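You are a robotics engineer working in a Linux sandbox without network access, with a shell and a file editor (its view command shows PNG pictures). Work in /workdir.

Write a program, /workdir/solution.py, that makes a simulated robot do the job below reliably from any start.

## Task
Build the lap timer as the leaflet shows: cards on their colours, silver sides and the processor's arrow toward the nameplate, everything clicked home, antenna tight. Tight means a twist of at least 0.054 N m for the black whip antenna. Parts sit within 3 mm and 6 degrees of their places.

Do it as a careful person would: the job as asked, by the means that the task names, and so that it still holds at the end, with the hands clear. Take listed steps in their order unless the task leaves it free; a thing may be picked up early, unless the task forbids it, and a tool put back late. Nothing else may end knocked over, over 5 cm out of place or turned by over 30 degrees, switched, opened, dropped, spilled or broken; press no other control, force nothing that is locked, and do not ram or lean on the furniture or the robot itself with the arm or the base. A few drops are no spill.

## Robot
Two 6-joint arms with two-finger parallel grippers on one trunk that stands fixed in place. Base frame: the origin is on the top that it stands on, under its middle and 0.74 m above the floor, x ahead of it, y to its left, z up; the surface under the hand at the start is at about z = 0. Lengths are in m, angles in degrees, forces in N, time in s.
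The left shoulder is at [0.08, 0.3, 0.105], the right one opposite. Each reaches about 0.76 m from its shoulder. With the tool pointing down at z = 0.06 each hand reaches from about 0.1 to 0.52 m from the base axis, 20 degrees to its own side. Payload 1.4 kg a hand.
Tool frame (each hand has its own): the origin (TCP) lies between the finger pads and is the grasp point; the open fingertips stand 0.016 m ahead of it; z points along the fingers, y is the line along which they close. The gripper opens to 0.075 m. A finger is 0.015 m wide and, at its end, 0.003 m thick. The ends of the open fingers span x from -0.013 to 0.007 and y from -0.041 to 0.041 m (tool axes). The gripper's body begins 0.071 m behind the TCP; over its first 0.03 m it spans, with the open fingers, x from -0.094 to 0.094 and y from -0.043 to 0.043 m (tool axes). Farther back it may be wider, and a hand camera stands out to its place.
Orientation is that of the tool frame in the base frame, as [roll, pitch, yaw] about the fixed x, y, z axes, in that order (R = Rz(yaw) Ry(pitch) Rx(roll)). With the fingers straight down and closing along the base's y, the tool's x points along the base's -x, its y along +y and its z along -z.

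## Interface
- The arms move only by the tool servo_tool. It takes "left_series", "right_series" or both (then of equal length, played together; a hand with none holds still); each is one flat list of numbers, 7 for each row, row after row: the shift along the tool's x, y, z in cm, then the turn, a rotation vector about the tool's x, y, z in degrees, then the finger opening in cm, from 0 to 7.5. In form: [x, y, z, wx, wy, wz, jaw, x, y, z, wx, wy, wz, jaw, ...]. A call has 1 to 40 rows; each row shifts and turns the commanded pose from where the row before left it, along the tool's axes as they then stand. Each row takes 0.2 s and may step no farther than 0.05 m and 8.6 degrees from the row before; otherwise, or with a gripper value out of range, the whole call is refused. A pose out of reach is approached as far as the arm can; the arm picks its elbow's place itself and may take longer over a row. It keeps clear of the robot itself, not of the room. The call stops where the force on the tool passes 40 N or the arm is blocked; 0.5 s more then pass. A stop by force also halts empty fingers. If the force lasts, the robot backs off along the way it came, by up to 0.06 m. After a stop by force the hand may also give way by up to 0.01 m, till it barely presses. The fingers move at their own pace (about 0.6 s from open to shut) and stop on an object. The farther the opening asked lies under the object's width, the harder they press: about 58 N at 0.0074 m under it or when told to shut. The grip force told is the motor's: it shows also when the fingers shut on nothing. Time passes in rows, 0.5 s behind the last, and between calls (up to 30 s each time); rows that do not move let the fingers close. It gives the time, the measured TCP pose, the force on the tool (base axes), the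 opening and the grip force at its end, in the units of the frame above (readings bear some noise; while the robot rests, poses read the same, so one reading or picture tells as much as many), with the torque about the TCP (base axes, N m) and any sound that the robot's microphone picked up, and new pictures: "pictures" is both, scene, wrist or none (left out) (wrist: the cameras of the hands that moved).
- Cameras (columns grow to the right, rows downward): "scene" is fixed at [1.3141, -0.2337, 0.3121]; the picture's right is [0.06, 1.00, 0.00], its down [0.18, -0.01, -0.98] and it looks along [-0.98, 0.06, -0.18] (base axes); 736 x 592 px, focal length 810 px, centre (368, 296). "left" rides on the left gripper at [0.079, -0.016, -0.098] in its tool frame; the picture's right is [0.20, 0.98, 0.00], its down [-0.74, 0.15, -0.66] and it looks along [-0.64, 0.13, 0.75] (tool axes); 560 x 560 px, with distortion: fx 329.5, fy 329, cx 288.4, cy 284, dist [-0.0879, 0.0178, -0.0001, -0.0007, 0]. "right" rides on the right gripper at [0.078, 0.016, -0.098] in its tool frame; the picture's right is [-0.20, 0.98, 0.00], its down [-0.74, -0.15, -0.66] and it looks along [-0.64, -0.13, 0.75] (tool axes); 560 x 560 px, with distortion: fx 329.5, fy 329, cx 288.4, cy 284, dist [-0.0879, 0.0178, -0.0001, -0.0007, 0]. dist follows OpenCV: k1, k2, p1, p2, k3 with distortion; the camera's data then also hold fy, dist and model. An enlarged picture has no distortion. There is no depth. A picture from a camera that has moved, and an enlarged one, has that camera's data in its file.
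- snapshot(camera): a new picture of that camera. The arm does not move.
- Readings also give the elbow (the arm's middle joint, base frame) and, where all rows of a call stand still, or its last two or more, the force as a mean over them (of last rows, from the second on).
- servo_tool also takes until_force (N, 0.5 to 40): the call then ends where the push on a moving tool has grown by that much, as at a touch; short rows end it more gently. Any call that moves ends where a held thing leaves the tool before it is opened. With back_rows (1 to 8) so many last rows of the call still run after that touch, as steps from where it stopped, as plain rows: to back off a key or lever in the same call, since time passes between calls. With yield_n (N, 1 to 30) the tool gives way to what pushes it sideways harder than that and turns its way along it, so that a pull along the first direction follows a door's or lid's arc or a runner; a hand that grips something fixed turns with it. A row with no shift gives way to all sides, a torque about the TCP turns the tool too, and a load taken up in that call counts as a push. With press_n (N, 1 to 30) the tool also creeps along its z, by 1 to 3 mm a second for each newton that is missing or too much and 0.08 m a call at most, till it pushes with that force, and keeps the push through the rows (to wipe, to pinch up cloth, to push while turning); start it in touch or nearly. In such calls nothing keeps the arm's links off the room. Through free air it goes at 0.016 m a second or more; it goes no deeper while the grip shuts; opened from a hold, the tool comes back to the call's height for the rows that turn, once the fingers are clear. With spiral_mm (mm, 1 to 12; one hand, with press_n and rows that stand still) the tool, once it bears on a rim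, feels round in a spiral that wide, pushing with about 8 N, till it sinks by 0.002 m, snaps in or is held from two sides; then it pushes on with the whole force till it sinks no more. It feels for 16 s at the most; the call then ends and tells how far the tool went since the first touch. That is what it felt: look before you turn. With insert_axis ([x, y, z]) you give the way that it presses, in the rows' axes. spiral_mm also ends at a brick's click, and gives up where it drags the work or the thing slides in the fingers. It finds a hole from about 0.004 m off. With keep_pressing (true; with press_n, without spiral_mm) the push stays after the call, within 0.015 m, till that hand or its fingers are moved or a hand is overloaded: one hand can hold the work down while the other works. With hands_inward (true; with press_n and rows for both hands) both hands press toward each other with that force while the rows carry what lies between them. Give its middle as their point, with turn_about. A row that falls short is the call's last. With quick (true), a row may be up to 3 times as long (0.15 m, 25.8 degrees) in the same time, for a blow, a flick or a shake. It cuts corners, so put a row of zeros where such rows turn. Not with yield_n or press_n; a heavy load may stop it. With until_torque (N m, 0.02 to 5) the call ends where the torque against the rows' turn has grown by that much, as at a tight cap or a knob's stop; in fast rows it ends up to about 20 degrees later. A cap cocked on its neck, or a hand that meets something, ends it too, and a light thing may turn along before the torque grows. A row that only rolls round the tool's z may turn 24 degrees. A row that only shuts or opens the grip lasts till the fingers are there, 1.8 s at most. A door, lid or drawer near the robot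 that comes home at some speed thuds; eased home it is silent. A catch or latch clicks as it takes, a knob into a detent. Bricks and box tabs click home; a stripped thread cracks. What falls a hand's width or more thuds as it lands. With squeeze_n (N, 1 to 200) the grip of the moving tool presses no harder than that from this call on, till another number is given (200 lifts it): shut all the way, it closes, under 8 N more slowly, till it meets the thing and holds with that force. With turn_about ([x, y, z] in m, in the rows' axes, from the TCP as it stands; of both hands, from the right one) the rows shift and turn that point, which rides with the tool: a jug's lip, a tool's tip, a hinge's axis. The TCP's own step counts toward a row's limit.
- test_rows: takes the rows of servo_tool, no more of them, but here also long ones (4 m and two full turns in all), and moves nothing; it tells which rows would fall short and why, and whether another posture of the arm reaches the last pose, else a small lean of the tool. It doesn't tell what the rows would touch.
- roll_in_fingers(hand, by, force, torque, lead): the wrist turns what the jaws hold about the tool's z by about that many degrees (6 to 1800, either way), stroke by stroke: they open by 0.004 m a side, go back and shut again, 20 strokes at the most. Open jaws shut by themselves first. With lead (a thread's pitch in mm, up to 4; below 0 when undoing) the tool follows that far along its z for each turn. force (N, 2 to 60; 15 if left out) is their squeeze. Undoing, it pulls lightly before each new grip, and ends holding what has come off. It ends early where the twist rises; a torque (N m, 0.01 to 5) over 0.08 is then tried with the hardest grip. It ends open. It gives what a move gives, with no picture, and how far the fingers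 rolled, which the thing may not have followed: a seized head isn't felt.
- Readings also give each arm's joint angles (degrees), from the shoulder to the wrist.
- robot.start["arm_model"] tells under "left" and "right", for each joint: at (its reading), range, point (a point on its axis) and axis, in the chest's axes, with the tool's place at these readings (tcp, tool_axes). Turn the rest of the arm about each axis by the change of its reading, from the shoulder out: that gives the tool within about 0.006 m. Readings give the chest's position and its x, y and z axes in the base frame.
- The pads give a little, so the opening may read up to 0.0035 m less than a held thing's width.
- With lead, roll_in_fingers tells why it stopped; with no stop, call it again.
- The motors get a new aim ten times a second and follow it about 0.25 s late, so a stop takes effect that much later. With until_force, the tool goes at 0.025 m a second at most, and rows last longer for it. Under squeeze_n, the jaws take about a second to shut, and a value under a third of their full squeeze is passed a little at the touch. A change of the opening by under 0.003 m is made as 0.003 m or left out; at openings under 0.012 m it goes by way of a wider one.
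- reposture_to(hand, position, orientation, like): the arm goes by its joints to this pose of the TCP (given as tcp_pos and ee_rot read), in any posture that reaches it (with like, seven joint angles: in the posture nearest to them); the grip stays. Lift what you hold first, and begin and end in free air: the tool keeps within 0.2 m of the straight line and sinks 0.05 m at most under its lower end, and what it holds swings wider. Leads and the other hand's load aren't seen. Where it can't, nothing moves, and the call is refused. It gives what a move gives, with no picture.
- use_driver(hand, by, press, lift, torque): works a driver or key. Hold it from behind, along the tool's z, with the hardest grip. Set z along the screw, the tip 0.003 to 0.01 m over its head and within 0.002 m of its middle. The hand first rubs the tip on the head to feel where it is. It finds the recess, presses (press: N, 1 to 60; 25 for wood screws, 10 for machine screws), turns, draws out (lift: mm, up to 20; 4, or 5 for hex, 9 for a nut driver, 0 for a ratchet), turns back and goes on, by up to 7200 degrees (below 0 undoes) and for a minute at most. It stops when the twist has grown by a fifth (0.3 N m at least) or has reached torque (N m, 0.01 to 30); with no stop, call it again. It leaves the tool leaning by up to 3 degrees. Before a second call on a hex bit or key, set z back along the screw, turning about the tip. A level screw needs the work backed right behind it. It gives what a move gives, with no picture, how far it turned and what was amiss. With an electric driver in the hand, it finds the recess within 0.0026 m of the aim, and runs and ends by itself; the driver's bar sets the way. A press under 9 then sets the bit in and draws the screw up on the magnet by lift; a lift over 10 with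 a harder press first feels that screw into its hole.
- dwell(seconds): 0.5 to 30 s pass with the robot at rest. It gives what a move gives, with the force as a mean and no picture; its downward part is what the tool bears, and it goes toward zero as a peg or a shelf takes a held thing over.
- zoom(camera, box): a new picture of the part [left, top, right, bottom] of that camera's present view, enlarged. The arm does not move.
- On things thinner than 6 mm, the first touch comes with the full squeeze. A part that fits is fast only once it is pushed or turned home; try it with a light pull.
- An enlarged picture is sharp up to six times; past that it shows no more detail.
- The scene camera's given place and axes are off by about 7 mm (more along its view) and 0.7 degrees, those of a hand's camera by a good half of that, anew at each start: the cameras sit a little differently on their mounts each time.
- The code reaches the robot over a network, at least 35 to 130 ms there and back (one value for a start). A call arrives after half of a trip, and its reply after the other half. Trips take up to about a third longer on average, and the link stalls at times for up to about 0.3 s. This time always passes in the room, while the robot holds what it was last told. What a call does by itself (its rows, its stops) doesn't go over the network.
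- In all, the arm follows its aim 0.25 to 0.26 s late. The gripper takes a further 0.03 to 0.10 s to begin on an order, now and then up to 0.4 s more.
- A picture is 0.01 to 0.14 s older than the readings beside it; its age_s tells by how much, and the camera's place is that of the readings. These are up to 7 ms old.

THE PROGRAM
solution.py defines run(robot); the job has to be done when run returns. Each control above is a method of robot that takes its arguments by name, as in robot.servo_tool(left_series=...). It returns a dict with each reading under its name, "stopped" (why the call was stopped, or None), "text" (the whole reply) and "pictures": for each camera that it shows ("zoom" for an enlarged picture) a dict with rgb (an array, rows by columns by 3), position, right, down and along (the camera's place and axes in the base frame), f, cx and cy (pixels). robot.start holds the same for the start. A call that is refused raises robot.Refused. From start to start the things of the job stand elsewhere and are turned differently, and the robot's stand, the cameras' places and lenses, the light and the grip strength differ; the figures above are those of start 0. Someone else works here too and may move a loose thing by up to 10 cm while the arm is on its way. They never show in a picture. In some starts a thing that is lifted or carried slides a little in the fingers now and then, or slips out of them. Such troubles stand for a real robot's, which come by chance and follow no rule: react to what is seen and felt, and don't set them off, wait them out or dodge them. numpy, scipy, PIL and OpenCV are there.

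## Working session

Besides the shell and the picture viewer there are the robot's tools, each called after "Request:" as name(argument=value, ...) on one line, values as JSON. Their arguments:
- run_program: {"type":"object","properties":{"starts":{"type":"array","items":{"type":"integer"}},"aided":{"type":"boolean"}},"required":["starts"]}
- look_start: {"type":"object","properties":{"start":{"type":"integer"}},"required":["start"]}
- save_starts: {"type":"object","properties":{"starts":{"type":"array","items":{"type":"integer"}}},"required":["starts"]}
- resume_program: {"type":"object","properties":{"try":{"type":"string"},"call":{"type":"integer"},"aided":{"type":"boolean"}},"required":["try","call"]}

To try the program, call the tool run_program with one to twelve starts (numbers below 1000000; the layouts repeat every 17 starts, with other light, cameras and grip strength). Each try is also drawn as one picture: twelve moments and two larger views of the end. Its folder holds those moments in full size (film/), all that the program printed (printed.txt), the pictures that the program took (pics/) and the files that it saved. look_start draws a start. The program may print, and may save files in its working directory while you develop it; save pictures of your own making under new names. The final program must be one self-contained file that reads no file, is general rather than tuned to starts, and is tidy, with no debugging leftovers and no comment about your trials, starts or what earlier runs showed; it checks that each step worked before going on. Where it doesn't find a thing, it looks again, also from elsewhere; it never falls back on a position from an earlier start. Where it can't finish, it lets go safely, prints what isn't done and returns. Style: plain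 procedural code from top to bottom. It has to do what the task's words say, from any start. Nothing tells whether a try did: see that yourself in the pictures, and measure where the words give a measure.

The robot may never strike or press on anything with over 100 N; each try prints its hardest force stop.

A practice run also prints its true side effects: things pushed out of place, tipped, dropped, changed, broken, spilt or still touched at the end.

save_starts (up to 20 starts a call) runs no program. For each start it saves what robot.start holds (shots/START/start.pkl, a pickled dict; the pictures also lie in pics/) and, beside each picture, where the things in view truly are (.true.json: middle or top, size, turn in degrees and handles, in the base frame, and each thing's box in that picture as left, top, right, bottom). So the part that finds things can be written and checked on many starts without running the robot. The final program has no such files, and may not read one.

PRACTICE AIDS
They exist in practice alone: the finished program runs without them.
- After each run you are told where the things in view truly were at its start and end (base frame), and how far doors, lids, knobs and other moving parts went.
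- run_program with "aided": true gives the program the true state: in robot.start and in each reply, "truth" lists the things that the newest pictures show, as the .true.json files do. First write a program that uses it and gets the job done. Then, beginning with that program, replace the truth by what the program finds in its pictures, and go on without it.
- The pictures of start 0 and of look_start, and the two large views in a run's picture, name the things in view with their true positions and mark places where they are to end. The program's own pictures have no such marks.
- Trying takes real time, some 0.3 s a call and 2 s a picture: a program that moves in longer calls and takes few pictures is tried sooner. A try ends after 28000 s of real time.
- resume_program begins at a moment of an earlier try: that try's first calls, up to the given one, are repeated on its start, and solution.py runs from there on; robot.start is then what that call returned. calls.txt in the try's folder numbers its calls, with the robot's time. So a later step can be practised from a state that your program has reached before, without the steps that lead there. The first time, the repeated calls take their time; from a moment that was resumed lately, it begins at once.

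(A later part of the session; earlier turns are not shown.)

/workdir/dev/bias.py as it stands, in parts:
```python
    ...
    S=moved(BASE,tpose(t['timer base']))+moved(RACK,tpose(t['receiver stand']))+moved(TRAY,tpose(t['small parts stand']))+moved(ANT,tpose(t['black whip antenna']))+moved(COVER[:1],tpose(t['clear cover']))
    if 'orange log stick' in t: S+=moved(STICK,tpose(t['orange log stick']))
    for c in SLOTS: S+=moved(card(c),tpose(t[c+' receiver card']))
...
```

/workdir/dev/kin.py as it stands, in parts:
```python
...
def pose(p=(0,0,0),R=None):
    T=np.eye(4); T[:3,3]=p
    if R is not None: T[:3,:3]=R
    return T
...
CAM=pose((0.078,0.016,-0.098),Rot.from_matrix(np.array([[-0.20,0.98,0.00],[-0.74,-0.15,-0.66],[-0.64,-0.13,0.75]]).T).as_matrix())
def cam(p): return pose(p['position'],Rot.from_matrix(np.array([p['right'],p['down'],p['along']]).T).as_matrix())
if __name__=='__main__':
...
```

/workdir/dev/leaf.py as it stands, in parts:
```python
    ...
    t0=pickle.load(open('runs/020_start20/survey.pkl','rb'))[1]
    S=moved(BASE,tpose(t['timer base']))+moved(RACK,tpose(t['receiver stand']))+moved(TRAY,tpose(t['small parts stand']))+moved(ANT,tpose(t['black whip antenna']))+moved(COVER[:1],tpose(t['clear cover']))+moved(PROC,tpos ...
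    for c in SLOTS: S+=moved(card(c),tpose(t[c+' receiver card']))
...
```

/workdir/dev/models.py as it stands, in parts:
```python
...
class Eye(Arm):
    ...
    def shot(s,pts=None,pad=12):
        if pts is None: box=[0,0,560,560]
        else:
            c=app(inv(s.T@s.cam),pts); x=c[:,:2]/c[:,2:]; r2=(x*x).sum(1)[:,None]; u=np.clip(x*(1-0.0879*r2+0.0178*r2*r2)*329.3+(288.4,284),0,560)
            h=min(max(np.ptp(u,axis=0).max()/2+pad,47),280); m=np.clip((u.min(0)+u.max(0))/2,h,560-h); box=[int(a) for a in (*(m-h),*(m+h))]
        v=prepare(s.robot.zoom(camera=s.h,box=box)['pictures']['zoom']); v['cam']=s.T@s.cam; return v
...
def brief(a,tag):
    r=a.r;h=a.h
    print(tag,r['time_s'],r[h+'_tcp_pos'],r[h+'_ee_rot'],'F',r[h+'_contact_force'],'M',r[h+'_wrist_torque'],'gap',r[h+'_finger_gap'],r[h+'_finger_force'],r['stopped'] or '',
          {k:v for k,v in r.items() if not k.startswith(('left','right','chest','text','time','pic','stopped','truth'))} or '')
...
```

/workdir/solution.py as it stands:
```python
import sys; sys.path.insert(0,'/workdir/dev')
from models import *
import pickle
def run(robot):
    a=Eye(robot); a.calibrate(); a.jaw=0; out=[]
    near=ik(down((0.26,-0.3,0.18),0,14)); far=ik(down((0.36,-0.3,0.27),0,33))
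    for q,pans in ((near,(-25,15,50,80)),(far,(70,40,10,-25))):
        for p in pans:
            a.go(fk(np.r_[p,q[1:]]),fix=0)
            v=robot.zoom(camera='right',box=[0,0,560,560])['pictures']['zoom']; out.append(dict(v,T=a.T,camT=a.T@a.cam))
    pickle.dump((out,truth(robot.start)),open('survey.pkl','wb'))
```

```bash
cd /workdir; grep -l insert_axis runs/*/solution.py; grep -n "insert_axis" -B8 -A6 $(grep -l insert_axis runs/*/solution.py | tail -1) | cut -c1-220; echo ----; cat runs/012_start0/solution.py | cut -c1-220 | head -50
```

```text
runs/013_start0/solution.py
6-    a.calibrate()
7-    C=tpose(tr['clear cover'])@rot('z',180)
8-    def at(p,t,roll): return C@down(p,0,t)@rot('z',roll)@pose((0,0,-0.016))
9-    a.jaw=0; a.go(at((-0.05,0,0.12),45,0))
10-    for roll,y,depth,press in ((40,0.025,0.06,0),(90,0.025,0.06,0),(0,0.025,0.06,0),(60,0.025,0.0,8)):
11-        P=lambda x,z: at((x,y,z),58,roll)
12-        a.go(P(-0.02,0.085)); C=see2(a,C,COVER,span=0.015,pivot=(0,0,0.06),quiet=True); a.go(P(-0.02,0.066)); C=see2(a,C,COVER,span=0.005,pivot=(0,0,0.06),quiet=True)
13-        cmd=P(-0.02,0.056-depth); a.line(cmd,step=0.005); brief(a,'down')
14:        k=dict(press_n=press,insert_axis=[float(x) for x in -a.T[2,:3]]) if press else {}
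15-        if press: a.send(STILL*10,**k); brief(a,'pressed')
16-        C=see2(a,C,COVER,span=0.005,pivot=(0,0,0.06),quiet=True); C0=C; T0=a.T
17-        def tip(): print('  tip',app(inv(C)@a.T,(0.0,0,0.016))*1000,'cover moved',(inv(C0)@C)[:3,3]*1000,deg(rv(inv(C0)@C)),a.r['right_contact_force'])
18-        tip()
19-        for i in range(2):
20-            nxt=pose(-0.014*C[:3,0])@cmd; a.send(rows([cmd,nxt],0,0.004),**k); cmd=nxt; C=see2(a,C,COVER,tag='cover',span=0.015,pivot=(0,0,0.06),quiet=True); tip()
----
import sys; sys.path.insert(0,'/workdir/dev')
from models import *
np.set_printoptions(precision=3,suppress=True,linewidth=200)
def run(robot):
    a=Eye(robot); a.r=robot.servo_tool(right_series=[0,0,0,0,0,0,7.5],pictures='scene'); tr=truth(a.r)
    a.calibrate()
    C=tpose(tr['clear cover'])@rot('z',180)
    def at(p,t,roll,side,gap): return C@down(p,0,t)@rot('z',roll)@pose((-0.005,-side*gap/2,-0.016))
    a.jaw=0; a.go(at((-0.05,0,0.12),45,0,0,0))
    for gap,roll,side,y,depth in ((0,0,0,0.025,0.01),(0,0,0,0.025,0.025),(0,40,0,0.025,0.025),(0.075,20,1,0.02,0.01),(0.075,20,1,0.02,0.02)):
        a.jaw=gap
        if side: side=max((-1,1),key=lambda s:-app(at((0,0,0),58,roll,s,gap),(0,-s*gap/2,0))[2]); y*=np.sign(app(inv(C)@at((0,0,0),58,roll,side,gap),(0,0,0))[1])
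        P=lambda x,z: at((x,y,z),58,roll,side,gap)
        a.go(P(-0.02,0.085)); C=see2(a,C,COVER,span=0.015,pivot=(0,0,0.06),quiet=True); a.go(P(-0.02,0.066)); C=see2(a,C,COVER,span=0.005,pivot=(0,0,0.06),quiet=True)
        a.line(P(-0.02,0.054-depth),step=0.005); brief(a,'down'); C=see2(a,C,COVER,span=0.005,pivot=(0,0,0.06),quiet=True); C0=C; T0=a.T
        def tip(): print('  tip',app(inv(C)@a.T,(0.005,side*gap/2,0.016))*1000,'cover moved',(inv(C0)@C)[:3,3]*1000,deg(rv(inv(C0)@C)))
        tip()
        for i in range(2):
            a.line(pose(-0.012*C[:3,0])@a.T,step=0.004); C=see2(a,C,COVER,tag='cover',span=0.015,pivot=(0,0,0.06),quiet=True); tip()
        a.line(pose((0,0,0.03+depth))@a.T)
```

```bash
mkdir -p /workdir/src && cd /workdir/src && cat > a_geometry.py <<'E'
"""Builds the lap timer with the right arm, guided by the camera on its hand.

Lengths are in m and angles in degrees; only the tables of shapes are written in mm.
A pose is a 4x4 matrix, and most helpers take whole arrays of poses.
All that the program knows about the robot and the table is kept in the namespace `w`.
A step that finds something amiss raises RuntimeError and is then taken up again.
"""
from itertools import product
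from types import SimpleNamespace

import cv2
import numpy as np
from numpy.linalg import inv, norm
from scipy import ndimage, sparse
from scipy.sparse.csgraph import dijkstra
from scipy.spatial import ConvexHull
from scipy.spatial.transform import Rotation

X, Y, Z = range(3)
MM = 0.001


# ---------------------------------------------------------------------------------------- poses

def shift(x=0.0, y=0.0, z=0.0):
    offset = np.stack(np.broadcast_arrays(x, y, z), -1)
    T = np.tile(np.eye(4), offset.shape[:-1] + (1, 1))
    T[..., :3, 3] = offset
    return T


def spin(axis, angle):
    angle = np.radians(angle)
    T = shift(np.zeros(angle.shape))
    i, j = (axis + 1) % 3, (axis + 2) % 3
    T[..., i, i] = T[..., j, j] = np.cos(angle)
    T[..., j, i], T[..., i, j] = np.sin(angle), -np.sin(angle)
    return T


def frame(position, axes):
    T = shift(*position)
    T[:3, :3] = axes
    return T


def apply(T, points):
    return points @ T[..., :3, :3].swapaxes(-1, -2) + T[..., None, :3, 3]


def twist(T):
    """A pose as six numbers: its shift and its rotation vector."""
    return np.r_[T[:3, 3], Rotation.from_matrix(T[:3, :3]).as_rotvec(degrees=True)]


def untwist(x):
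    return frame(x[:3], Rotation.from_rotvec(x[3:], degrees=True).as_matrix())


def adjoint(T):
    """Carries small twists from the frame T into the frame in which T is given."""
    R = T[:3, :3]
    return np.block([[R, np.radians(np.cross(T[:3, 3], R.T).T)], [np.zeros((3, 3)), R]])


def heading(T):
    return np.degrees(np.arctan2(T[..., 1, 0], T[..., 0, 0]))


def slant(T):
    """How far a pose's z axis leans from upright."""
    return np.degrees(np.arccos(np.clip(T[..., 2, 2], -1, 1)))


def level(T):
    return shift(T[0, 3], T[1, 3]) @ spin(Z, heading(T))


# ------------------------------------------------------------------------------------------ arm

SHOULDER = np.array([0.06, -0.3, 0.105])
REACH_OUT, UPPER_ARM, FOREARM, CRANK, WRIST = 0.02, 0.264, 0.2523, 13.77, 0.074
TOOL = shift(0.044, 0, 0.1663)
LOWEST = np.array([-148, -88, 26, -88, 2, -118])
HIGHEST = np.array([173, 118, 175, 88, 178, 118])


def links(q):
    """The frames of the elbow, the wrist and the tool at the joint angles q."""
    q = np.moveaxis(q, -1, 0)
    shoulder = shift(*SHOULDER) @ spin(Z, q[0]) @ shift(REACH_OUT) @ spin(Y, q[1])
    elbow = shoulder @ shift(z=UPPER_ARM) @ spin(Y, q[2] - CRANK)
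    wrist = elbow @ shift(z=FOREARM) @ spin(Y, q[3] + CRANK)
    return elbow, wrist, wrist @ shift(z=WRIST) @ spin(X, q[4] - 90) @ spin(Z, q[5]) @ TOOL


def tool_at(q):
    return links(q)[2]


def joints(T):
    """The joint angles for a tool pose; out of reach, the elbow comes out straight."""
    x, y, z = np.moveaxis((T @ inv(TOOL))[..., :3, 3] - SHOULDER, -1, 0)
    pan = np.arctan2(y, x)
    R = spin(Z, -np.degrees(pan)) @ T
    pitch = np.arctan2(R[..., 0, 2], R[..., 2, 2]) % (2 * np.pi)
    out, up = np.hypot(x, y) - REACH_OUT - WRIST * np.sin(pitch), z - WRIST * np.cos(pitch)
    bend = np.arccos(np.clip((out**2 + up**2 - UPPER_ARM**2 - FOREARM**2) / (2 * UPPER_ARM * FOREARM), -1, 1))
    lift = np.arctan2(out, up) - np.arctan2(FOREARM * np.sin(bend), UPPER_ARM + FOREARM * np.cos(bend))
    q = [pan, lift, bend, pitch - lift - bend,
         np.arccos(np.clip(R[..., 1, 2], -1, 1)), np.arctan2(R[..., 1, 0], R[..., 1, 1])]
    return np.degrees(np.stack(q, -1)) + (0, 0, CRANK, -CRANK, 0, 0)


def slack(T):
    """How many degrees the joints keep from their limits at a tool pose."""
    q = joints(T)
    return np.minimum(q - LOWEST, HIGHEST - q).min(-1)


def polar(T):
    """Distance and bearing of a pose from the shoulder, seen from above."""
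    x, y = T[..., 0, 3] - SHOULDER[0], T[..., 1, 3] - SHOULDER[1]
    return np.hypot(x, y), np.degrees(np.arctan2(y, x))


def downward(yaw, lean=0):
    """The tool pointing down, its fingers leaning toward the direction yaw."""
    return spin(Z, yaw) @ spin(Y, 180 - np.asarray(lean))


def within_reach(T):
    """The tool pose T, leaned outward no more than the wrist's range demands."""
    outward = shift(*T[:3, 3]) @ spin(Z, polar(T)[1])
    options = outward @ spin(Y, -np.arange(0, 40, 1.5)) @ inv(outward) @ T
    return options[np.argmax(np.minimum(slack(options), 3))]


# --------------------------------------------------------------------------------------- shapes

def solid(corners, paint):
    points = np.array(corners, float) * MM
    return SimpleNamespace(points=points, planes=np.unique(ConvexHull(points).equations.round(7), axis=0), paint=paint)


def block(centre, size, heights, paint, bevel=0.0):
    middle, half = np.array([*centre, np.mean(heights)]), np.array([*size, np.ptp(heights)]) / 2
    return solid([middle + (half - cut) * sign
                  for sign in product((-1, 1), repeat=3) for cut in bevel * (1 - np.eye(3))], paint)


def cone(centre, radii, heights, paint, sides=16):
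    angles = np.arange(sides) * 2 * np.pi / sides
    return solid([(centre[0] + r * np.sin(a), centre[1] + r * np.cos(a), z)
                  for r, z in zip(radii, heights) for a in angles], paint)


def decal(corners, height, paint):
    return solid([(x, y, z) for x, y in corners for z in (height - 0.02, height + 0.03)], paint)


def patch(centre, size, height, paint):
    return decal(centre + np.array(list(product((-0.5, 0.5), repeat=2))) * size, height, paint)


def moved(T, solids):
    back = inv(T)
    return [SimpleNamespace(points=apply(T, s.points), planes=s.planes @ back, paint=s.paint) for s in solids]


def corners(solids):
    return np.vstack([s.points for s in solids])


def grid(solids, step):
    """Points that fill the box around some solids."""
    low, high = corners(solids).min(0), corners(solids).max(0)
    return np.array(list(product(*(np.linspace(a, b, int((b - a) / step) + 2) for a, b in zip(low, high)))))


def card(colour):
    return [block((0, 1.9), (27.75, 4), (6.3, 31), colour, 0.3), block((0, 0), (27.85, 8), (30.2, 36), colour, 0.5),
            block((0, -2.05), (25.9, 3.9), (6.3, 28.9), 'silver'), block((0, 0), (24, 4), (0, 6.3), 'black')]


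def hand_shape(opening):
    """The fingers' four sections on either side, from the tips up, and then the gripper's body."""
    cuts = [(16, -5.1, 5.3, 0.3, 3), (6.2, -12.8, 5.75, -0.1, 4.5), (-12, -28.7, 6.35, 0.6, 7.3),
            (-25, -40, 6.35, 1.2, 13), (-45, -94, 6.35, 3, 27), (-62, -94, 8, 3, 40)]
    fingers = [solid([(x, side * (opening / MM / 2 + y), z) for z, back, front, inner, outer in pair
                      for x, y in ((back, inner), (back, inner + 2), (front, inner), (front, outer))], 'hidden')
               for pair in zip(cuts, cuts[1:]) for side in (-1, 1)]
    return fingers + [block((-42, 0), (104, 96), (-160, -60), 'hidden')]


# Each thing's frame lies at the middle of its foot. The base has its nameplate toward -y and the
# antenna toward +x; a part that sits right in it is turned the same way.
SLOTS = {'red': (-70, 19), 'blue': (-24, 19), 'yellow': (-24, -19), 'green': (-70, -19)}
PORT, STUD = (81.1, -26.05), (81.1, 24.1)
LEAFLET_FACE = shift(0, -0.0965) @ spin(X, 60)
SHAPES = {
    'base': [
        *(patch((x, y - 1.55), (38.1, 25.15), 23, colour) for colour, (x, y) in SLOTS.items()),
        *(block(slot, (29.6, 9.6), (23, 29.8), 'black') for slot in SLOTS.values()),
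        block((0, 0), (210, 100), (0, 15.6), 'grey', 1.9),
        solid([(-23 + i * (71.5 - cut), j * (40.5 - cut), z) for i, j in product((-1, 1), repeat=2)
               for cut, z in ((0, 15.6), (0, 19.85), (2.5, 23))], 'dark'),
        block((26, 0), (13.2, 50), (23, 29.8), 'black'), decal([(18.9, -31), (33.3, -31), (26.1, -37.1)], 23, 'white'),
        *(patch((26.1 + side * 16.3, 0), (0.64, 59.6), 23, 'white') for side in (-1, 1)),
        *(patch((26.1, side * 29.8), (32.6, 0.64), 23, 'white') for side in (-1, 1)),
        block(PORT, (18.4, 11), (15.6, 26), 'black'),
        cone(STUD, (3.3, 3.3), (15.6, 24.5), 'yellow'), cone(STUD, (5.75, 5.75), (15.6, 18.2), 'yellow', 6)],
    'card stand': [block((0, 0), (200, 40), (0, 6), 'dark', 1.2),
                   *(block((x, 0), (31, 10.6), (6, 12.6), 'black') for x in (-75, -25, 25, 75))],
    'parts stand': [block((0, 0), (200, 66), (0, 6.1), 'dark', 1.2), block((-5, 0), (19.5, 12.2), (6.1, 18), 'black'),
                    block((58, 0), (13.6, 51.5), (6.1, 12.9), 'black')],
    'leaflet': [
        *moved(LEAFLET_FACE, [
            *(patch((119 + 0.69 * x, 48 + 0.69 * y), (27, 18), 0.2, colour)
              for colour, (x, y) in zip(SLOTS, ((-91, 19), (-46, 19), (-46, -19), (-91, -19)))),
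            patch((103, 48.5), (144, 69), 0.1, 'dark'),
            decal([(-159, 47), (-140, 74), (-42, 42), (-55, 12)], 0.1, 'dark'),
            decal([(-196, 218), (-183, 245), (-104, 222), (-115, 197)], 0.1, 'dark')]),
        solid([(x, y, z) for x in (-210, 210) for y, z in ((-96.5, 0), (56.5, 265), (96.5, 0))], 'white')],
    **{colour + ' card': card(colour) for colour in SLOTS},
    'processor': [block((0, 0), (29.8, 56), (5.9, 10.1), 'purple', 0.2), block((0, 6), (30, 35.7), (10.1, 20), 'black'),
                  decal([(-8.2, -15), (8.2, -15), (0, -26.4)], 10.1, 'white'), block((0, 0), (8, 44), (0, 5.9), 'black')],
    'cover': [block((0, 0), (54.7, 13.3), (52.5, 70), 'teal', 1.9), block((0, 0), (150, 88), (0, 52.5), 'clear'),
              *(block((0, side * 44), (150, 0.85), (0, 4.1), 'dark') for side in (-1, 1)),
              *(block((side * 74.6, 0), (0.85, 88.8), (0, 4.1), 'dark') for side in (-1, 1))],
    'log stick': [block((0, 0), (17.5, 8.8), (11.5, 45), 'orange', 1.15), block((0, 0), (12, 4.5), (0, 11.5), 'silver')],
    'antenna': [cone((0, 0), (5.56, 3.9), (20.3, 106), 'black'), cone((0, 0), (8.05, 8.05), (0, 20.3), 'black')]}
FLAT = ('leaflet', 'base', 'card stand', 'parts stand')
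STANDS = {'green card': ('card stand', 25, 7), 'red card': ('card stand', -25, 7), 'blue card': ('card stand', 75, 7),
          'yellow card': ('card stand', -75, 7), 'log stick': ('parts stand', -5, 7), 'antenna': ('parts stand', -68, 6)}
MAST_AND_SHOULDER = [cone((0, 0), (55, 55), (0, 700), 'hidden'), cone(SHOULDER[:2] / MM, (70, 70), (0, 120), 'hidden')]
IDLE_HAND = [block((0, 0), (210, 100), (-260, 20), 'hidden')]


def grasps(grips, leans):
    """Tool poses on a thing, and its width there, for grips given as (x, y, z, closing direction, width)."""
    options = [(shift(x * MM, y * MM, z * MM) @ downward(yaw + flip, lean) @ shift(z=-10 * MM), width * MM)
               for (x, y, z, yaw, width), flip, lean in product(grips, (0, 180), leans)]
    return np.array([pose for pose, _ in options]), np.array([width for _, width in options])


def part(seat, entry, grips, rests, lean, turns=(0,), spare=16):
    """entry: how deep it goes in; rests: how it may lie on the table, as turns about x and y;
    lean: how far the hand may lean to put it in; turns: how it may be turned in its seat;
    spare: how much wider than the part the fingers open."""
    poses, widths = grasps(grips, np.arange(-180, 180, 7.5))
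    return SimpleNamespace(seats=shift(*np.array(seat) * MM) @ spin(Z, turns), entry=entry * MM, grasps=poses, widths=widths,
                           rests=np.array([spin(X, a) @ spin(Y, b) for a, b in rests]), lean=lean, spare=spare * MM)


# The parts, in the leaflet's order.
PARTS = {
    **{colour + ' card': part((*slot, 24.5), 5.3, [(0, 0, 30, 0, 8), (0, 0, 30, 90, 28)], [(90, 0), (-90, 0)], 50)
       for colour, slot in SLOTS.items()},
    'processor': part((26, 0, 24.2), 5.6, [(0, 4, 13, 90, 30), (0, 6, 18, 0, 35.7)],
                      [(0, 0), (0, 90), (0, -90), (180, 0)], 10),
    'cover': part((-23, 0, 15.6), 7.4, [(0, 0, 63, 0, 13.3), (0, 0, 63, 90, 54.7)], [(0, 0)], 16, (0, 180)),
    'log stick': part((*PORT, 17.7), 8.3, [(0, 0, 39, 0, 8.8), (0, 0, 39, 90, 17.5)], [(90, 0), (-90, 0)], 50),
    'antenna': part((*STUD, 19.5), 5, [(0, 0, 56, yaw, 9.6) for yaw in (0, 45, 90, 135)], [(90, 0)], 50,
                    np.arange(0, 360, 30), 36)}
BASE_GRASPS, BASE_WIDTHS = grasps(
    [(26, 0, 30.5, 90, 13.2), (26, 0, 30.5, 0, 50), (*PORT, 25, 0, 11), (-23, 0, 78.6, 0, 13.3), (-23, 0, 78.6, 90, 54.7),
     *((*slot, 30.5, yaw, width) for slot in SLOTS.values() for yaw, width in ((0, 9.6), (90, 29.6)))],
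    np.arange(-60, 61, 7.5))

# The hand as balls (x, y, z, radius); those of a finger move out with the opening.
FINGER = [(x, r, z, r) for z, r, row in (
    (14, 2, (-3, 3)), (9, 2.5, (-8, -2, 3)), (3, 3, (-12, -5, 2)), (-5, 4, (-19, -9, 1)), (-14, 5, (-26, -13, 0)),
    (-25, 8, (-34, -17, -1)), (-37, 12, (-60, -40, -20, -3)), (-52, 18, (-82, -56, -30, -6))) for x in row]
BODY = [*((x, y, -85, 36) for x in (-68, -20) for y in (-22, 22)), (-44, 0, -125, 52), (-44, 0, -170, 50),
        (87, 18, -108, 26), (45, 10, -112, 28)]
BALLS = np.array(FINGER + [(x, -y, z, r) for x, y, z, r in FINGER] + BODY) * MM
SPREAD = np.outer(np.repeat([0.5, -0.5, 0], [len(FINGER), len(FINGER), len(BODY)]), (0, 1, 0, 0))


def placed(T, balls):
    centres = apply(T, balls[..., :3])
    return np.concatenate([centres, np.broadcast_to(balls[..., 3:], centres.shape[:-1] + (1,))], -1)


def hand_balls(T, opening):
    return placed(T, BALLS + np.asarray(opening)[..., None, None] * SPREAD)


def clearance(balls, solids, enough):
    """The least distance of each set of balls from the solids, told up to `enough`."""
    flat = balls.reshape(-1, 4)
    gaps = np.full(len(flat), enough)
    low, high = (flat[:, :3] - flat[:, 3:] - enough).T.copy(), (flat[:, :3] + flat[:, 3:] + enough).T.copy()
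    for s in solids:
        near = np.flatnonzero(((low < s.points.max(0)[:, None]) & (high > s.points.min(0)[:, None])).all(0))
        distance = (flat[near, :3] @ s.planes[:, :3].T + s.planes[:, 3]).max(1) - flat[near, 3]
        gaps[near] = np.minimum(gaps[near], distance)
    return gaps.reshape(balls.shape[:-1]).min(-1)


def headroom(balls):
    """The least height of each set of balls over the table."""
    return (balls[..., 2] - balls[..., 3]).min(-1)


# -------------------------------------------------------------------------- what is known so far

def read_pose(reply, hand='right'):
    return frame(reply[hand + '_tcp_pos'], Rotation.from_euler('xyz', reply[hand + '_ee_rot'], degrees=True).as_matrix())


def unrolled(T):
    """The frame of the arm's last link before the roll; in it, the readings' error changes least."""
    return T @ shift(-TOOL[0, 3]) @ spin(Z, -joints(T)[5])


def corrected(T, error):
    link = unrolled(T)
    return link @ error @ inv(link) @ T


def tool_pose(w):
    """Where the tool truly is, as far as the pictures have shown."""
    return corrected(read_pose(w.reply), w.error)


def pose_of(w, name):
    if name == 'table':
        return np.eye(4)
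    if name == 'hand':
        return tool_pose(w)
    return pose_of(w, w.carrier[name]) @ w.local[name]


def assign(w, name, carrier, T):
    w.carrier[name], w.local[name] = carrier, inv(pose_of(w, carrier)) @ T


def riders(w, name):
    return [other for other, carrier in w.carrier.items() if carrier == name]


def assembly(w, name):
    """A thing with all that it carries, in its own frame."""
    return SHAPES[name] + [s for rider in riders(w, name) for s in moved(w.local[rider], SHAPES[rider])]


def surroundings(w, *left_out):
    """All that has been found, but for the things named and what they carry."""
    names = [name for name, carrier in w.carrier.items()
             if name not in left_out and carrier not in left_out and (carrier in w.carrier or carrier not in FLAT)]
    return (MAST_AND_SHOULDER + moved(read_pose(w.reply, 'left'), IDLE_HAND)
            + [s for name in names for s in moved(pose_of(w, name), SHAPES[name])])


E
cat > b_vision.py <<'E'
# --------------------------------------------------------------------------------------- seeing

HUES = {'red': (-2, 13, 0.22), 'orange': (19, 10, 0.3), 'yellow': (47, 14, 0.25), 'green': (130, 28, 0.17),
        'teal': (184, 16, 0.2), 'blue': (220, 15, 0.27), 'purple': (270, 24, 0.22)}  # hue, its leeway, saturation
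GREYS = {'black': 0, 'dark': 0.5, 'grey': 2, 'white': 3, 'table': 3}
GOOD_FIT = 0.45


def camera_pose(shot):
    return frame(shot['position'], np.transpose([shot['right'], shot['down'], shot['along']]))


def table_colour(rgb):
    pixels = rgb[::4, ::4].reshape(-1, 3).astype(float)
    bright = pixels.mean(1)
    return np.median(pixels[(np.ptp(pixels, axis=1) < 0.3 * bright) & (bright > 0.7 * np.percentile(bright, 97))], 0)


def picture(w, points=None, margin=0.0):
    """A picture of some points with a margin around them, or of all in view, with a map for each colour."""
    lens = w.robot.start['pictures']['right']
    size = lens['rgb'].shape[0]
    middle, half = np.full(2, size / 2), size / 2
    if points is not None:
        seen = apply(inv(tool_pose(w) @ w.mount), points)
        rays = np.clip(seen[:, :2] / np.maximum(seen[:, 2:], 0.02), -1.1, 1.1)
        r2 = (rays**2).sum(1, keepdims=True)
        pixels = rays * (1 + lens['dist'][0] * r2 + lens['dist'][1] * r2**2) * lens['f'] + (lens['cx'], lens['cy'])
        pixels = np.clip(pixels, 0, size)
        half = np.clip(np.ptp(pixels, axis=0).max() / 2 + 4 + margin / norm(seen.mean(0)) * lens['f'], size / 12, half)
        middle = np.clip((pixels.min(0) + pixels.max(0)) / 2, half, size - half)
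    reply = w.robot.zoom(camera='right', box=[int(edge) for edge in (*(middle - half), *(middle + half))])
    w.reply, shot = {**w.reply, **reply}, reply['pictures']['zoom']
    rgb = cv2.GaussianBlur((shot['rgb'] * w.white.mean() / w.white).astype(np.float32), (0, 0), 0.7)
    hue = cv2.cvtColor(rgb, cv2.COLOR_RGB2HSV)[..., 0]
    saturation = np.ptp(rgb, axis=2) / (rgb.max(2) + 20)
    maps = {name: np.clip((saturation - least) / 0.1 + 0.5, 0, 1)
            * np.clip((leeway - np.abs((hue - centre + 180) % 360 - 180)) / 5 + 0.5, 0, 1)
            for name, (centre, leeway, least) in HUES.items()}
    maps['light'] = np.log((rgb.mean(2) + 10) / np.float32(w.white.mean() + 10))
    return SimpleNamespace(rgb=rgb, maps=maps, f=shot['f'], centre=np.array([shot['cx'], shot['cy']]),
                           reading=read_pose(w.reply), camera=tool_pose(w) @ w.mount,
                           hand=moved(inv(w.mount), hand_shape(w.reply['right_finger_gap'])))


def project(view, points):
    return points[..., :2] / points[..., 2:] * view.f + view.centre


def sight_lines(view, pixels):
    return np.c_[(pixels - view.centre) / view.f, np.ones(len(pixels))]


def sample(image, pixels):
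    return cv2.remap(image, pixels.astype(np.float32), None, cv2.INTER_LINEAR, borderMode=cv2.BORDER_REPLICATE)


def cast(view, scene, pixels):
    """Which solid of a scene, given in the camera's frame, shows at each pixel (-1: none), and how far off."""
    rays = sight_lines(view, pixels)
    hit, depth = np.full(len(rays), -1), np.full(len(rays), np.inf)
    for index, s in enumerate(scene):
        along = rays @ s.planes[:, :3].T
        crossing = -s.planes[:, 3] / np.where(along == 0, 1e-12, along)
        enter, leave = np.where(along < 0, crossing, 0).max(1), np.where(along >= 0, crossing, np.inf).min(1)
        nearer = (enter < leave) & (enter < depth)
        hit[nearer], depth[nearer] = index, enter[nearer]
    return hit, depth


def backdrop(view, solids):
    """The hand and those of the solids that come into a picture, in the camera's frame."""
    edge = sight_lines(view, np.array([(0, 0), view.rgb.shape[1::-1]]))[:, :2]

    def in_view(p):
        return ((p[:, :2] > edge[0] * p[:, 2:]).any(0) & (p[:, :2] < edge[1] * p[:, 2:]).any(0)).all()

    return [s for s in view.hand + moved(inv(view.camera), solids) if s.paint != 'clear' and in_view(s.points)]


def contrast(inside, outside):
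    """The map in which the edge between two paints shows, and by what factor the step is to be taken."""
    if inside in HUES:
        return inside, 1
    if outside in HUES:
        return outside, -1
    if inside in GREYS and outside in GREYS:
        return 'light', 2 * np.sign(GREYS[inside] - GREYS[outside])
    return 'light', 0


def outline(view, T, solids, others, step):
    """Points on the edges that a thing at T should show, with their pixels, normals and contrasts."""
    own = [s for s in moved(inv(view.camera) @ T, solids) if s.paint != 'clear']
    points, normals, owner = [np.zeros((0, 3))], [np.zeros((0, 2))], []
    for index, s in enumerate(own):
        if s.points[:, 2].min() < 0.02:
            continue
        pixels = project(view, s.points)
        a = cv2.convexHull(pixels.astype(np.float32), returnPoints=False)[:, 0]
        b = np.roll(a, -1)
        sides = pixels[b] - pixels[a]
        length = norm(sides, axis=1)
        ends = np.r_[0, np.cumsum(length)]
        at = np.arange(step / 2, ends[-1], step)
        k = np.searchsorted(ends, at) - 1
        t = (at - ends[k]) / length[k] * s.points[a[k], 2]
        t = (t / (t + (ends[k + 1] - at) / length[k] * s.points[b[k], 2]))[:, None]
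        points.append(s.points[a[k]] * (1 - t) + s.points[b[k]] * t)
        normals.append(sides[k, ::-1] * (1, -1) / length[k, None])
        owner += [index] * len(k)
    points, normals, owner = np.vstack(points), np.vstack(normals), np.array(owner, int)
    pixels = project(view, points)
    shown = ((pixels > 4) & (pixels < view.rgb.shape[0] - 5)).all(1)
    points, normals, owner, pixels = points[shown], normals[shown], owner[shown], pixels[shown]
    paints = np.array([s.paint for s in own + others] + ['table'])
    (inner, inner_depth), (outer, outer_depth) = (cast(view, own + others, pixels + d * normals) for d in (-1.5, 2.5))
    depth = points[:, 2]
    contrasts = [contrast(a, b) for a, b in zip(paints[owner], paints[outer])]
    cues, factors = np.array([c for c, _ in contrasts], str), np.array([f for _, f in contrasts], float)
    keep = ((paints[inner] == paints[owner]) & (paints[outer] != paints[owner]) & (factors != 0)
            & (outer_depth > depth * (1 - 6 / view.f) - MM)
            & (inner_depth > depth - np.where(inner == owner, 0.03, 2 * MM)))
    return SimpleNamespace(points=apply(inv(T) @ view.camera, points[keep]), pixels=pixels[keep], normals=normals[keep],
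                           cues=cues[keep], factors=factors[keep], depth=depth[keep])


def edge_offsets(view, edges, reach):
    """How far along its normal each edge truly lies, in pixels, and whether it shows at all."""
    steps = np.arange(-reach - 4, reach + 5)
    lines = edges.pixels[:, None] + edges.normals[:, None] * steps[:, None]
    profile = np.zeros(lines.shape[:2])
    for cue in set(edges.cues):
        these = edges.cues == cue
        profile[these] = sample(view.maps[cue], lines[these]) * edges.factors[these, None]
    drop = (profile[:, 2:-6] + profile[:, 3:-5] - profile[:, 5:-3] - profile[:, 6:-2]) / 2
    best = np.argmax(np.tanh(drop) * (1 - 0.4 * (steps[4:-4] / reach)**2), 1)
    every = np.arange(len(best))
    rgb = sample(view.rgb, lines)[every[:, None], best[:, None] + np.arange(1, 8)]
    across = rgb[:, :1] - rgb[:, -1:]
    share = np.clip(((rgb - rgb[:, -1:]) * across).sum(2) / ((across**2).sum(2) + 1e-3), 0, 1)
    slope = np.maximum(share[:, :-1] - share[:, 1:], 0)**2 + 1e-9
    return best - reach + slope @ (np.arange(6) - 2.5) / slope.sum(1), drop[every, best] > 0.3


def slide(view, T, solids, others, span):
    """Shifts a thing across the picture, by up to span, to where its edges agree best; also tells how well."""
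    edges = outline(view, T, solids, others, 9)
    if len(edges.points) < 8:
        return T, 0.0
    scale = np.median(edges.depth) / view.f
    stride = max(2, int(span / scale / 10))
    offsets = np.array(list(product(np.arange(-10, 11) * stride, repeat=2)))
    score = np.zeros(len(offsets))
    for cue in set(edges.cues):
        these = edges.cues == cue
        blurred = cv2.blur(view.maps[cue], (stride | 1, stride | 1))
        inner, outer = (sample(blurred, (edges.pixels[these] + d * edges.normals[these])[:, None] + offsets)
                        for d in (-stride, stride))
        score += np.tanh((inner - outer) * edges.factors[these, None]).sum(0)
    best = np.argmax(score * (1 - 0.1 * (offsets**2).sum(1) / (10 * stride)**2))
    return shift(*view.camera[:3, :2] @ offsets[best] * scale) @ T, score[best] / (len(edges.points) + 10)


def fit(view, T, solids, others, expected, leeway):
    """Moves a thing from T until its edges lie on those in the picture; also tells what share of them do.

    The columns of leeway are the twists by which it may well differ from the expected pose.
    """
    prior = inv(leeway @ leeway.T + np.diag([1e-9] * 3 + [1e-3] * 3))
    for reach in (20, 10, 5, 3):
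        edges = outline(view, T, solids, others, 5)
        if len(edges.points) < 12:
            return T, 0.0
        offsets, shown = edge_offsets(view, edges, reach)
        if shown.sum() < 12:
            return T, 0.0
        points, normals = edges.points[shown], edges.normals[shown]
        goal = ((edges.pixels * edges.normals).sum(1) + offsets)[shown]
        for turn in range(6):
            relative = inv(view.camera) @ T
            seen = apply(relative, points)
            miss = goal - (project(view, seen) * normals).sum(1)
            slope = np.c_[normals, -(normals * seen[:, :2]).sum(1) / seen[:, 2]] * view.f / seen[:, 2:] @ relative[:3, :3]
            slope = np.c_[slope, np.radians(np.cross(points, slope))]
            noise = max(0.6, 1.2 * np.median(np.abs(miss)), (reach - 3) * 0.6 * 0.7**turn)
            weighted = slope.T / (1 + (miss / noise)**2)**2 / (3 * noise)**2
            T = T @ untwist(np.linalg.solve(weighted @ slope + prior, weighted @ miss + prior @ twist(inv(T) @ expected)))
    close = np.abs(miss) < np.maximum(1.5, 0.3 * MM * view.f / seen[:, 2])
    return T, close.sum() / len(shown)


def calibrate(w):
    """Finds how the camera sits on the hand, from where it sees the open fingers."""
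    tool, fingers = tool_pose(w), hand_shape(w.reply['right_finger_gap'])
    tips = [SimpleNamespace(points=s.points, planes=s.planes, paint='black') for s in fingers[:4]]
    view = picture(w, apply(tool, corners(tips)), 0.015)
    others = view.hand[4:]
    start, _ = slide(view, tool, tips, others, 0.01)
    seen, _ = fit(view, start, tips, others, tool, np.diag([4 * MM] * 3 + [0.3] * 3))
    w.mount = inv(seen) @ tool @ w.mount


def leeway(w, name, T, doubt):
    """By what twists a thing may seem to differ from T: six for its own moves, then six for the arm's error."""
    at_tool = adjoint(inv(T) @ tool_pose(w))
    if w.carrier.get(name) == 'hand':
        return np.c_[at_tool * np.array([1, 0.5, 1, 300, 1500, 300]) * doubt, np.zeros((6, 6))]
    if name in FLAT:
        own = np.array([1, 1, 0, 0, 0, 400]) * doubt
    else:
        tip = min(doubt * (300 if name == 'cover' else 1000), 12)
        own = np.array([doubt, doubt, doubt / 2, tip, tip, min(doubt * 1000, 12)])
    upright = adjoint(frame((0, 0, 0), T[:3, :3].T))
    return np.c_[upright * own, at_tool * np.array([6 * MM] * 3 + [1.5] * 3) * w.drift]


def register(w, name, expected, seen, leeways):
    """Takes in a sighting: shares the surprise between the thing's place and the arm's error."""
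    carrier = w.carrier.get(name, 'table')
    if carrier == 'hand':
        assign(w, name, carrier, seen)
        return
    shares = np.linalg.pinv(leeways) @ twist(inv(expected) @ seen)
    T = seen @ untwist(-leeways[:, 6:] @ shares[6:])
    if carrier == 'table':
        foot = apply(T, corners(SHAPES[name]))[:, 2].min()
        T = level(T) if name in FLAT else shift(z=-foot if foot < 0.01 else 0) @ T
    reading = read_pose(w.reply)
    link = unrolled(reading)
    w.error = inv(link) @ T @ inv(seen) @ tool_pose(w) @ inv(reading) @ link
    w.drift = 0.15 if name in FLAT else max(0.15, 0.6 * w.drift)
    assign(w, name, carrier, T)


def look(w, name, doubt=1 * MM, focus=None):
    """Measures a thing that should be within about `doubt` of where it is believed; tells whether it is there."""
    T, solids = pose_of(w, name), assembly(w, name)
    points = apply(T, corners(solids) if focus is None else focus)
    span = 2.5 * doubt
    if w.carrier[name] != 'hand':
        span += w.drift * (0.012 + 0.05 * norm(points.mean(0) - tool_pose(w)[:3, 3]))
    view = picture(w, points, span)
    others, leeways = backdrop(view, surroundings(w, name)), leeway(w, name, T, doubt)
    seen, quality = fit(view, T, solids, others, T, leeways)
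    if quality < 0.8:
        start, _ = slide(view, T, solids, others, span)
        seen, quality = max((seen, quality), fit(view, start, solids, others, T, leeways), key=lambda result: result[1])
    if quality >= GOOD_FIT:
        register(w, name, T, seen, leeways)
    return quality >= GOOD_FIT


def attitudes(name):
    """All ways in which a thing may stand or lie on the table."""
    rests = [np.eye(4)]
    if name in PARTS:
        rests += [rest for rest in PARTS[name].rests if slant(rest) > 1]
    if name in ('processor', 'cover'):
        rests += [spin(axis, tip) for axis in (X, Y) for tip in ((-45, -20, 20, 45) if name == 'processor' else (-20, 20))]
    yaws = np.arange(0, 180 if name == 'cover' else 360, 10 if name in FLAT else 15)
    poses = (spin(Z, yaws)[:, None] @ np.array(rests)).reshape(-1, 4, 4)
    return shift(z=-apply(poses, corners(SHAPES[name]))[..., 2].min(-1)) @ poses


def spots(view, mark, others):
    """Sight lines to the blobs that could be a certain solid on the table, the likeliest first."""
    mask = view.maps[mark.paint] > 0.5 if mark.paint in HUES else view.maps['light'] < -0.7
    count, _, stats, middles = cv2.connectedComponentsWithStats(cv2.morphologyEx(
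        mask.astype(np.uint8), cv2.MORPH_CLOSE, np.ones((5, 5), np.uint8)))
    paints = np.array([s.paint for s in others] + ['table'])[cast(view, others, middles[1:])[0]]
    rays = sight_lines(view, middles[1:]) @ view.camera[:3, :3].T
    depth = (mark.points[:, 2].mean() - view.camera[2, 3]) / np.minimum(rays[:, 2], -1e-3)
    size = np.sqrt(stats[1:, cv2.CC_STAT_AREA] / np.prod(np.sort(np.ptp(mark.points, axis=0))[1:])) * depth / view.f
    reach = norm((view.camera[:3, 3] + rays * depth[:, None] - SHOULDER)[:, :2], axis=1)
    likely = (size > 0.25) & (size < 1.7) & (reach < 0.95) & (stats[1:, cv2.CC_STAT_AREA] > 12)
    likely &= ~np.isin(paints, ['hidden', mark.paint])
    return rays[likely][np.argsort(np.abs(size[likely] - 0.8))][:4]


def find(w, name, overview):
    """Looks for a thing anywhere in the present view; tells whether it has been found."""
    solids, known = assembly(w, name), surroundings(w, name)
    mark = next((s for s in solids if s.paint in HUES), solids[0])
    poses = attitudes(name)
    marks = apply(poses, mark.points).mean(1)
    for ray in spots(overview, mark, backdrop(overview, known)):
        eye = overview.camera[:3, 3]
        offsets = eye + ray * ((marks[:, 2:] - eye[2]) / ray[2]) - marks
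        guesses = shift(*offsets.T) @ poses
        view = picture(w, apply(guesses, corners(solids)).reshape(-1, 3), 0.01)
        others = backdrop(view, known)
        trials = sorted((slide(view, T, solids, others, 0.02) for T in guesses), key=lambda trial: -trial[1])
        results = []
        for T, _ in trials[:4]:
            T = level(T) if name in FLAT else T
            leeways = leeway(w, name, T, 0.025)
            results.append((T, leeways, *fit(view, T, solids, others, T, leeways)))
        T, leeways, seen, quality = max(results, key=lambda result: result[3])
        if quality > GOOD_FIT + 0.1:
            w.carrier[name] = 'table'
            register(w, name, T, seen, leeways)
            return True
    return False


E
```

```text
(no output)
```

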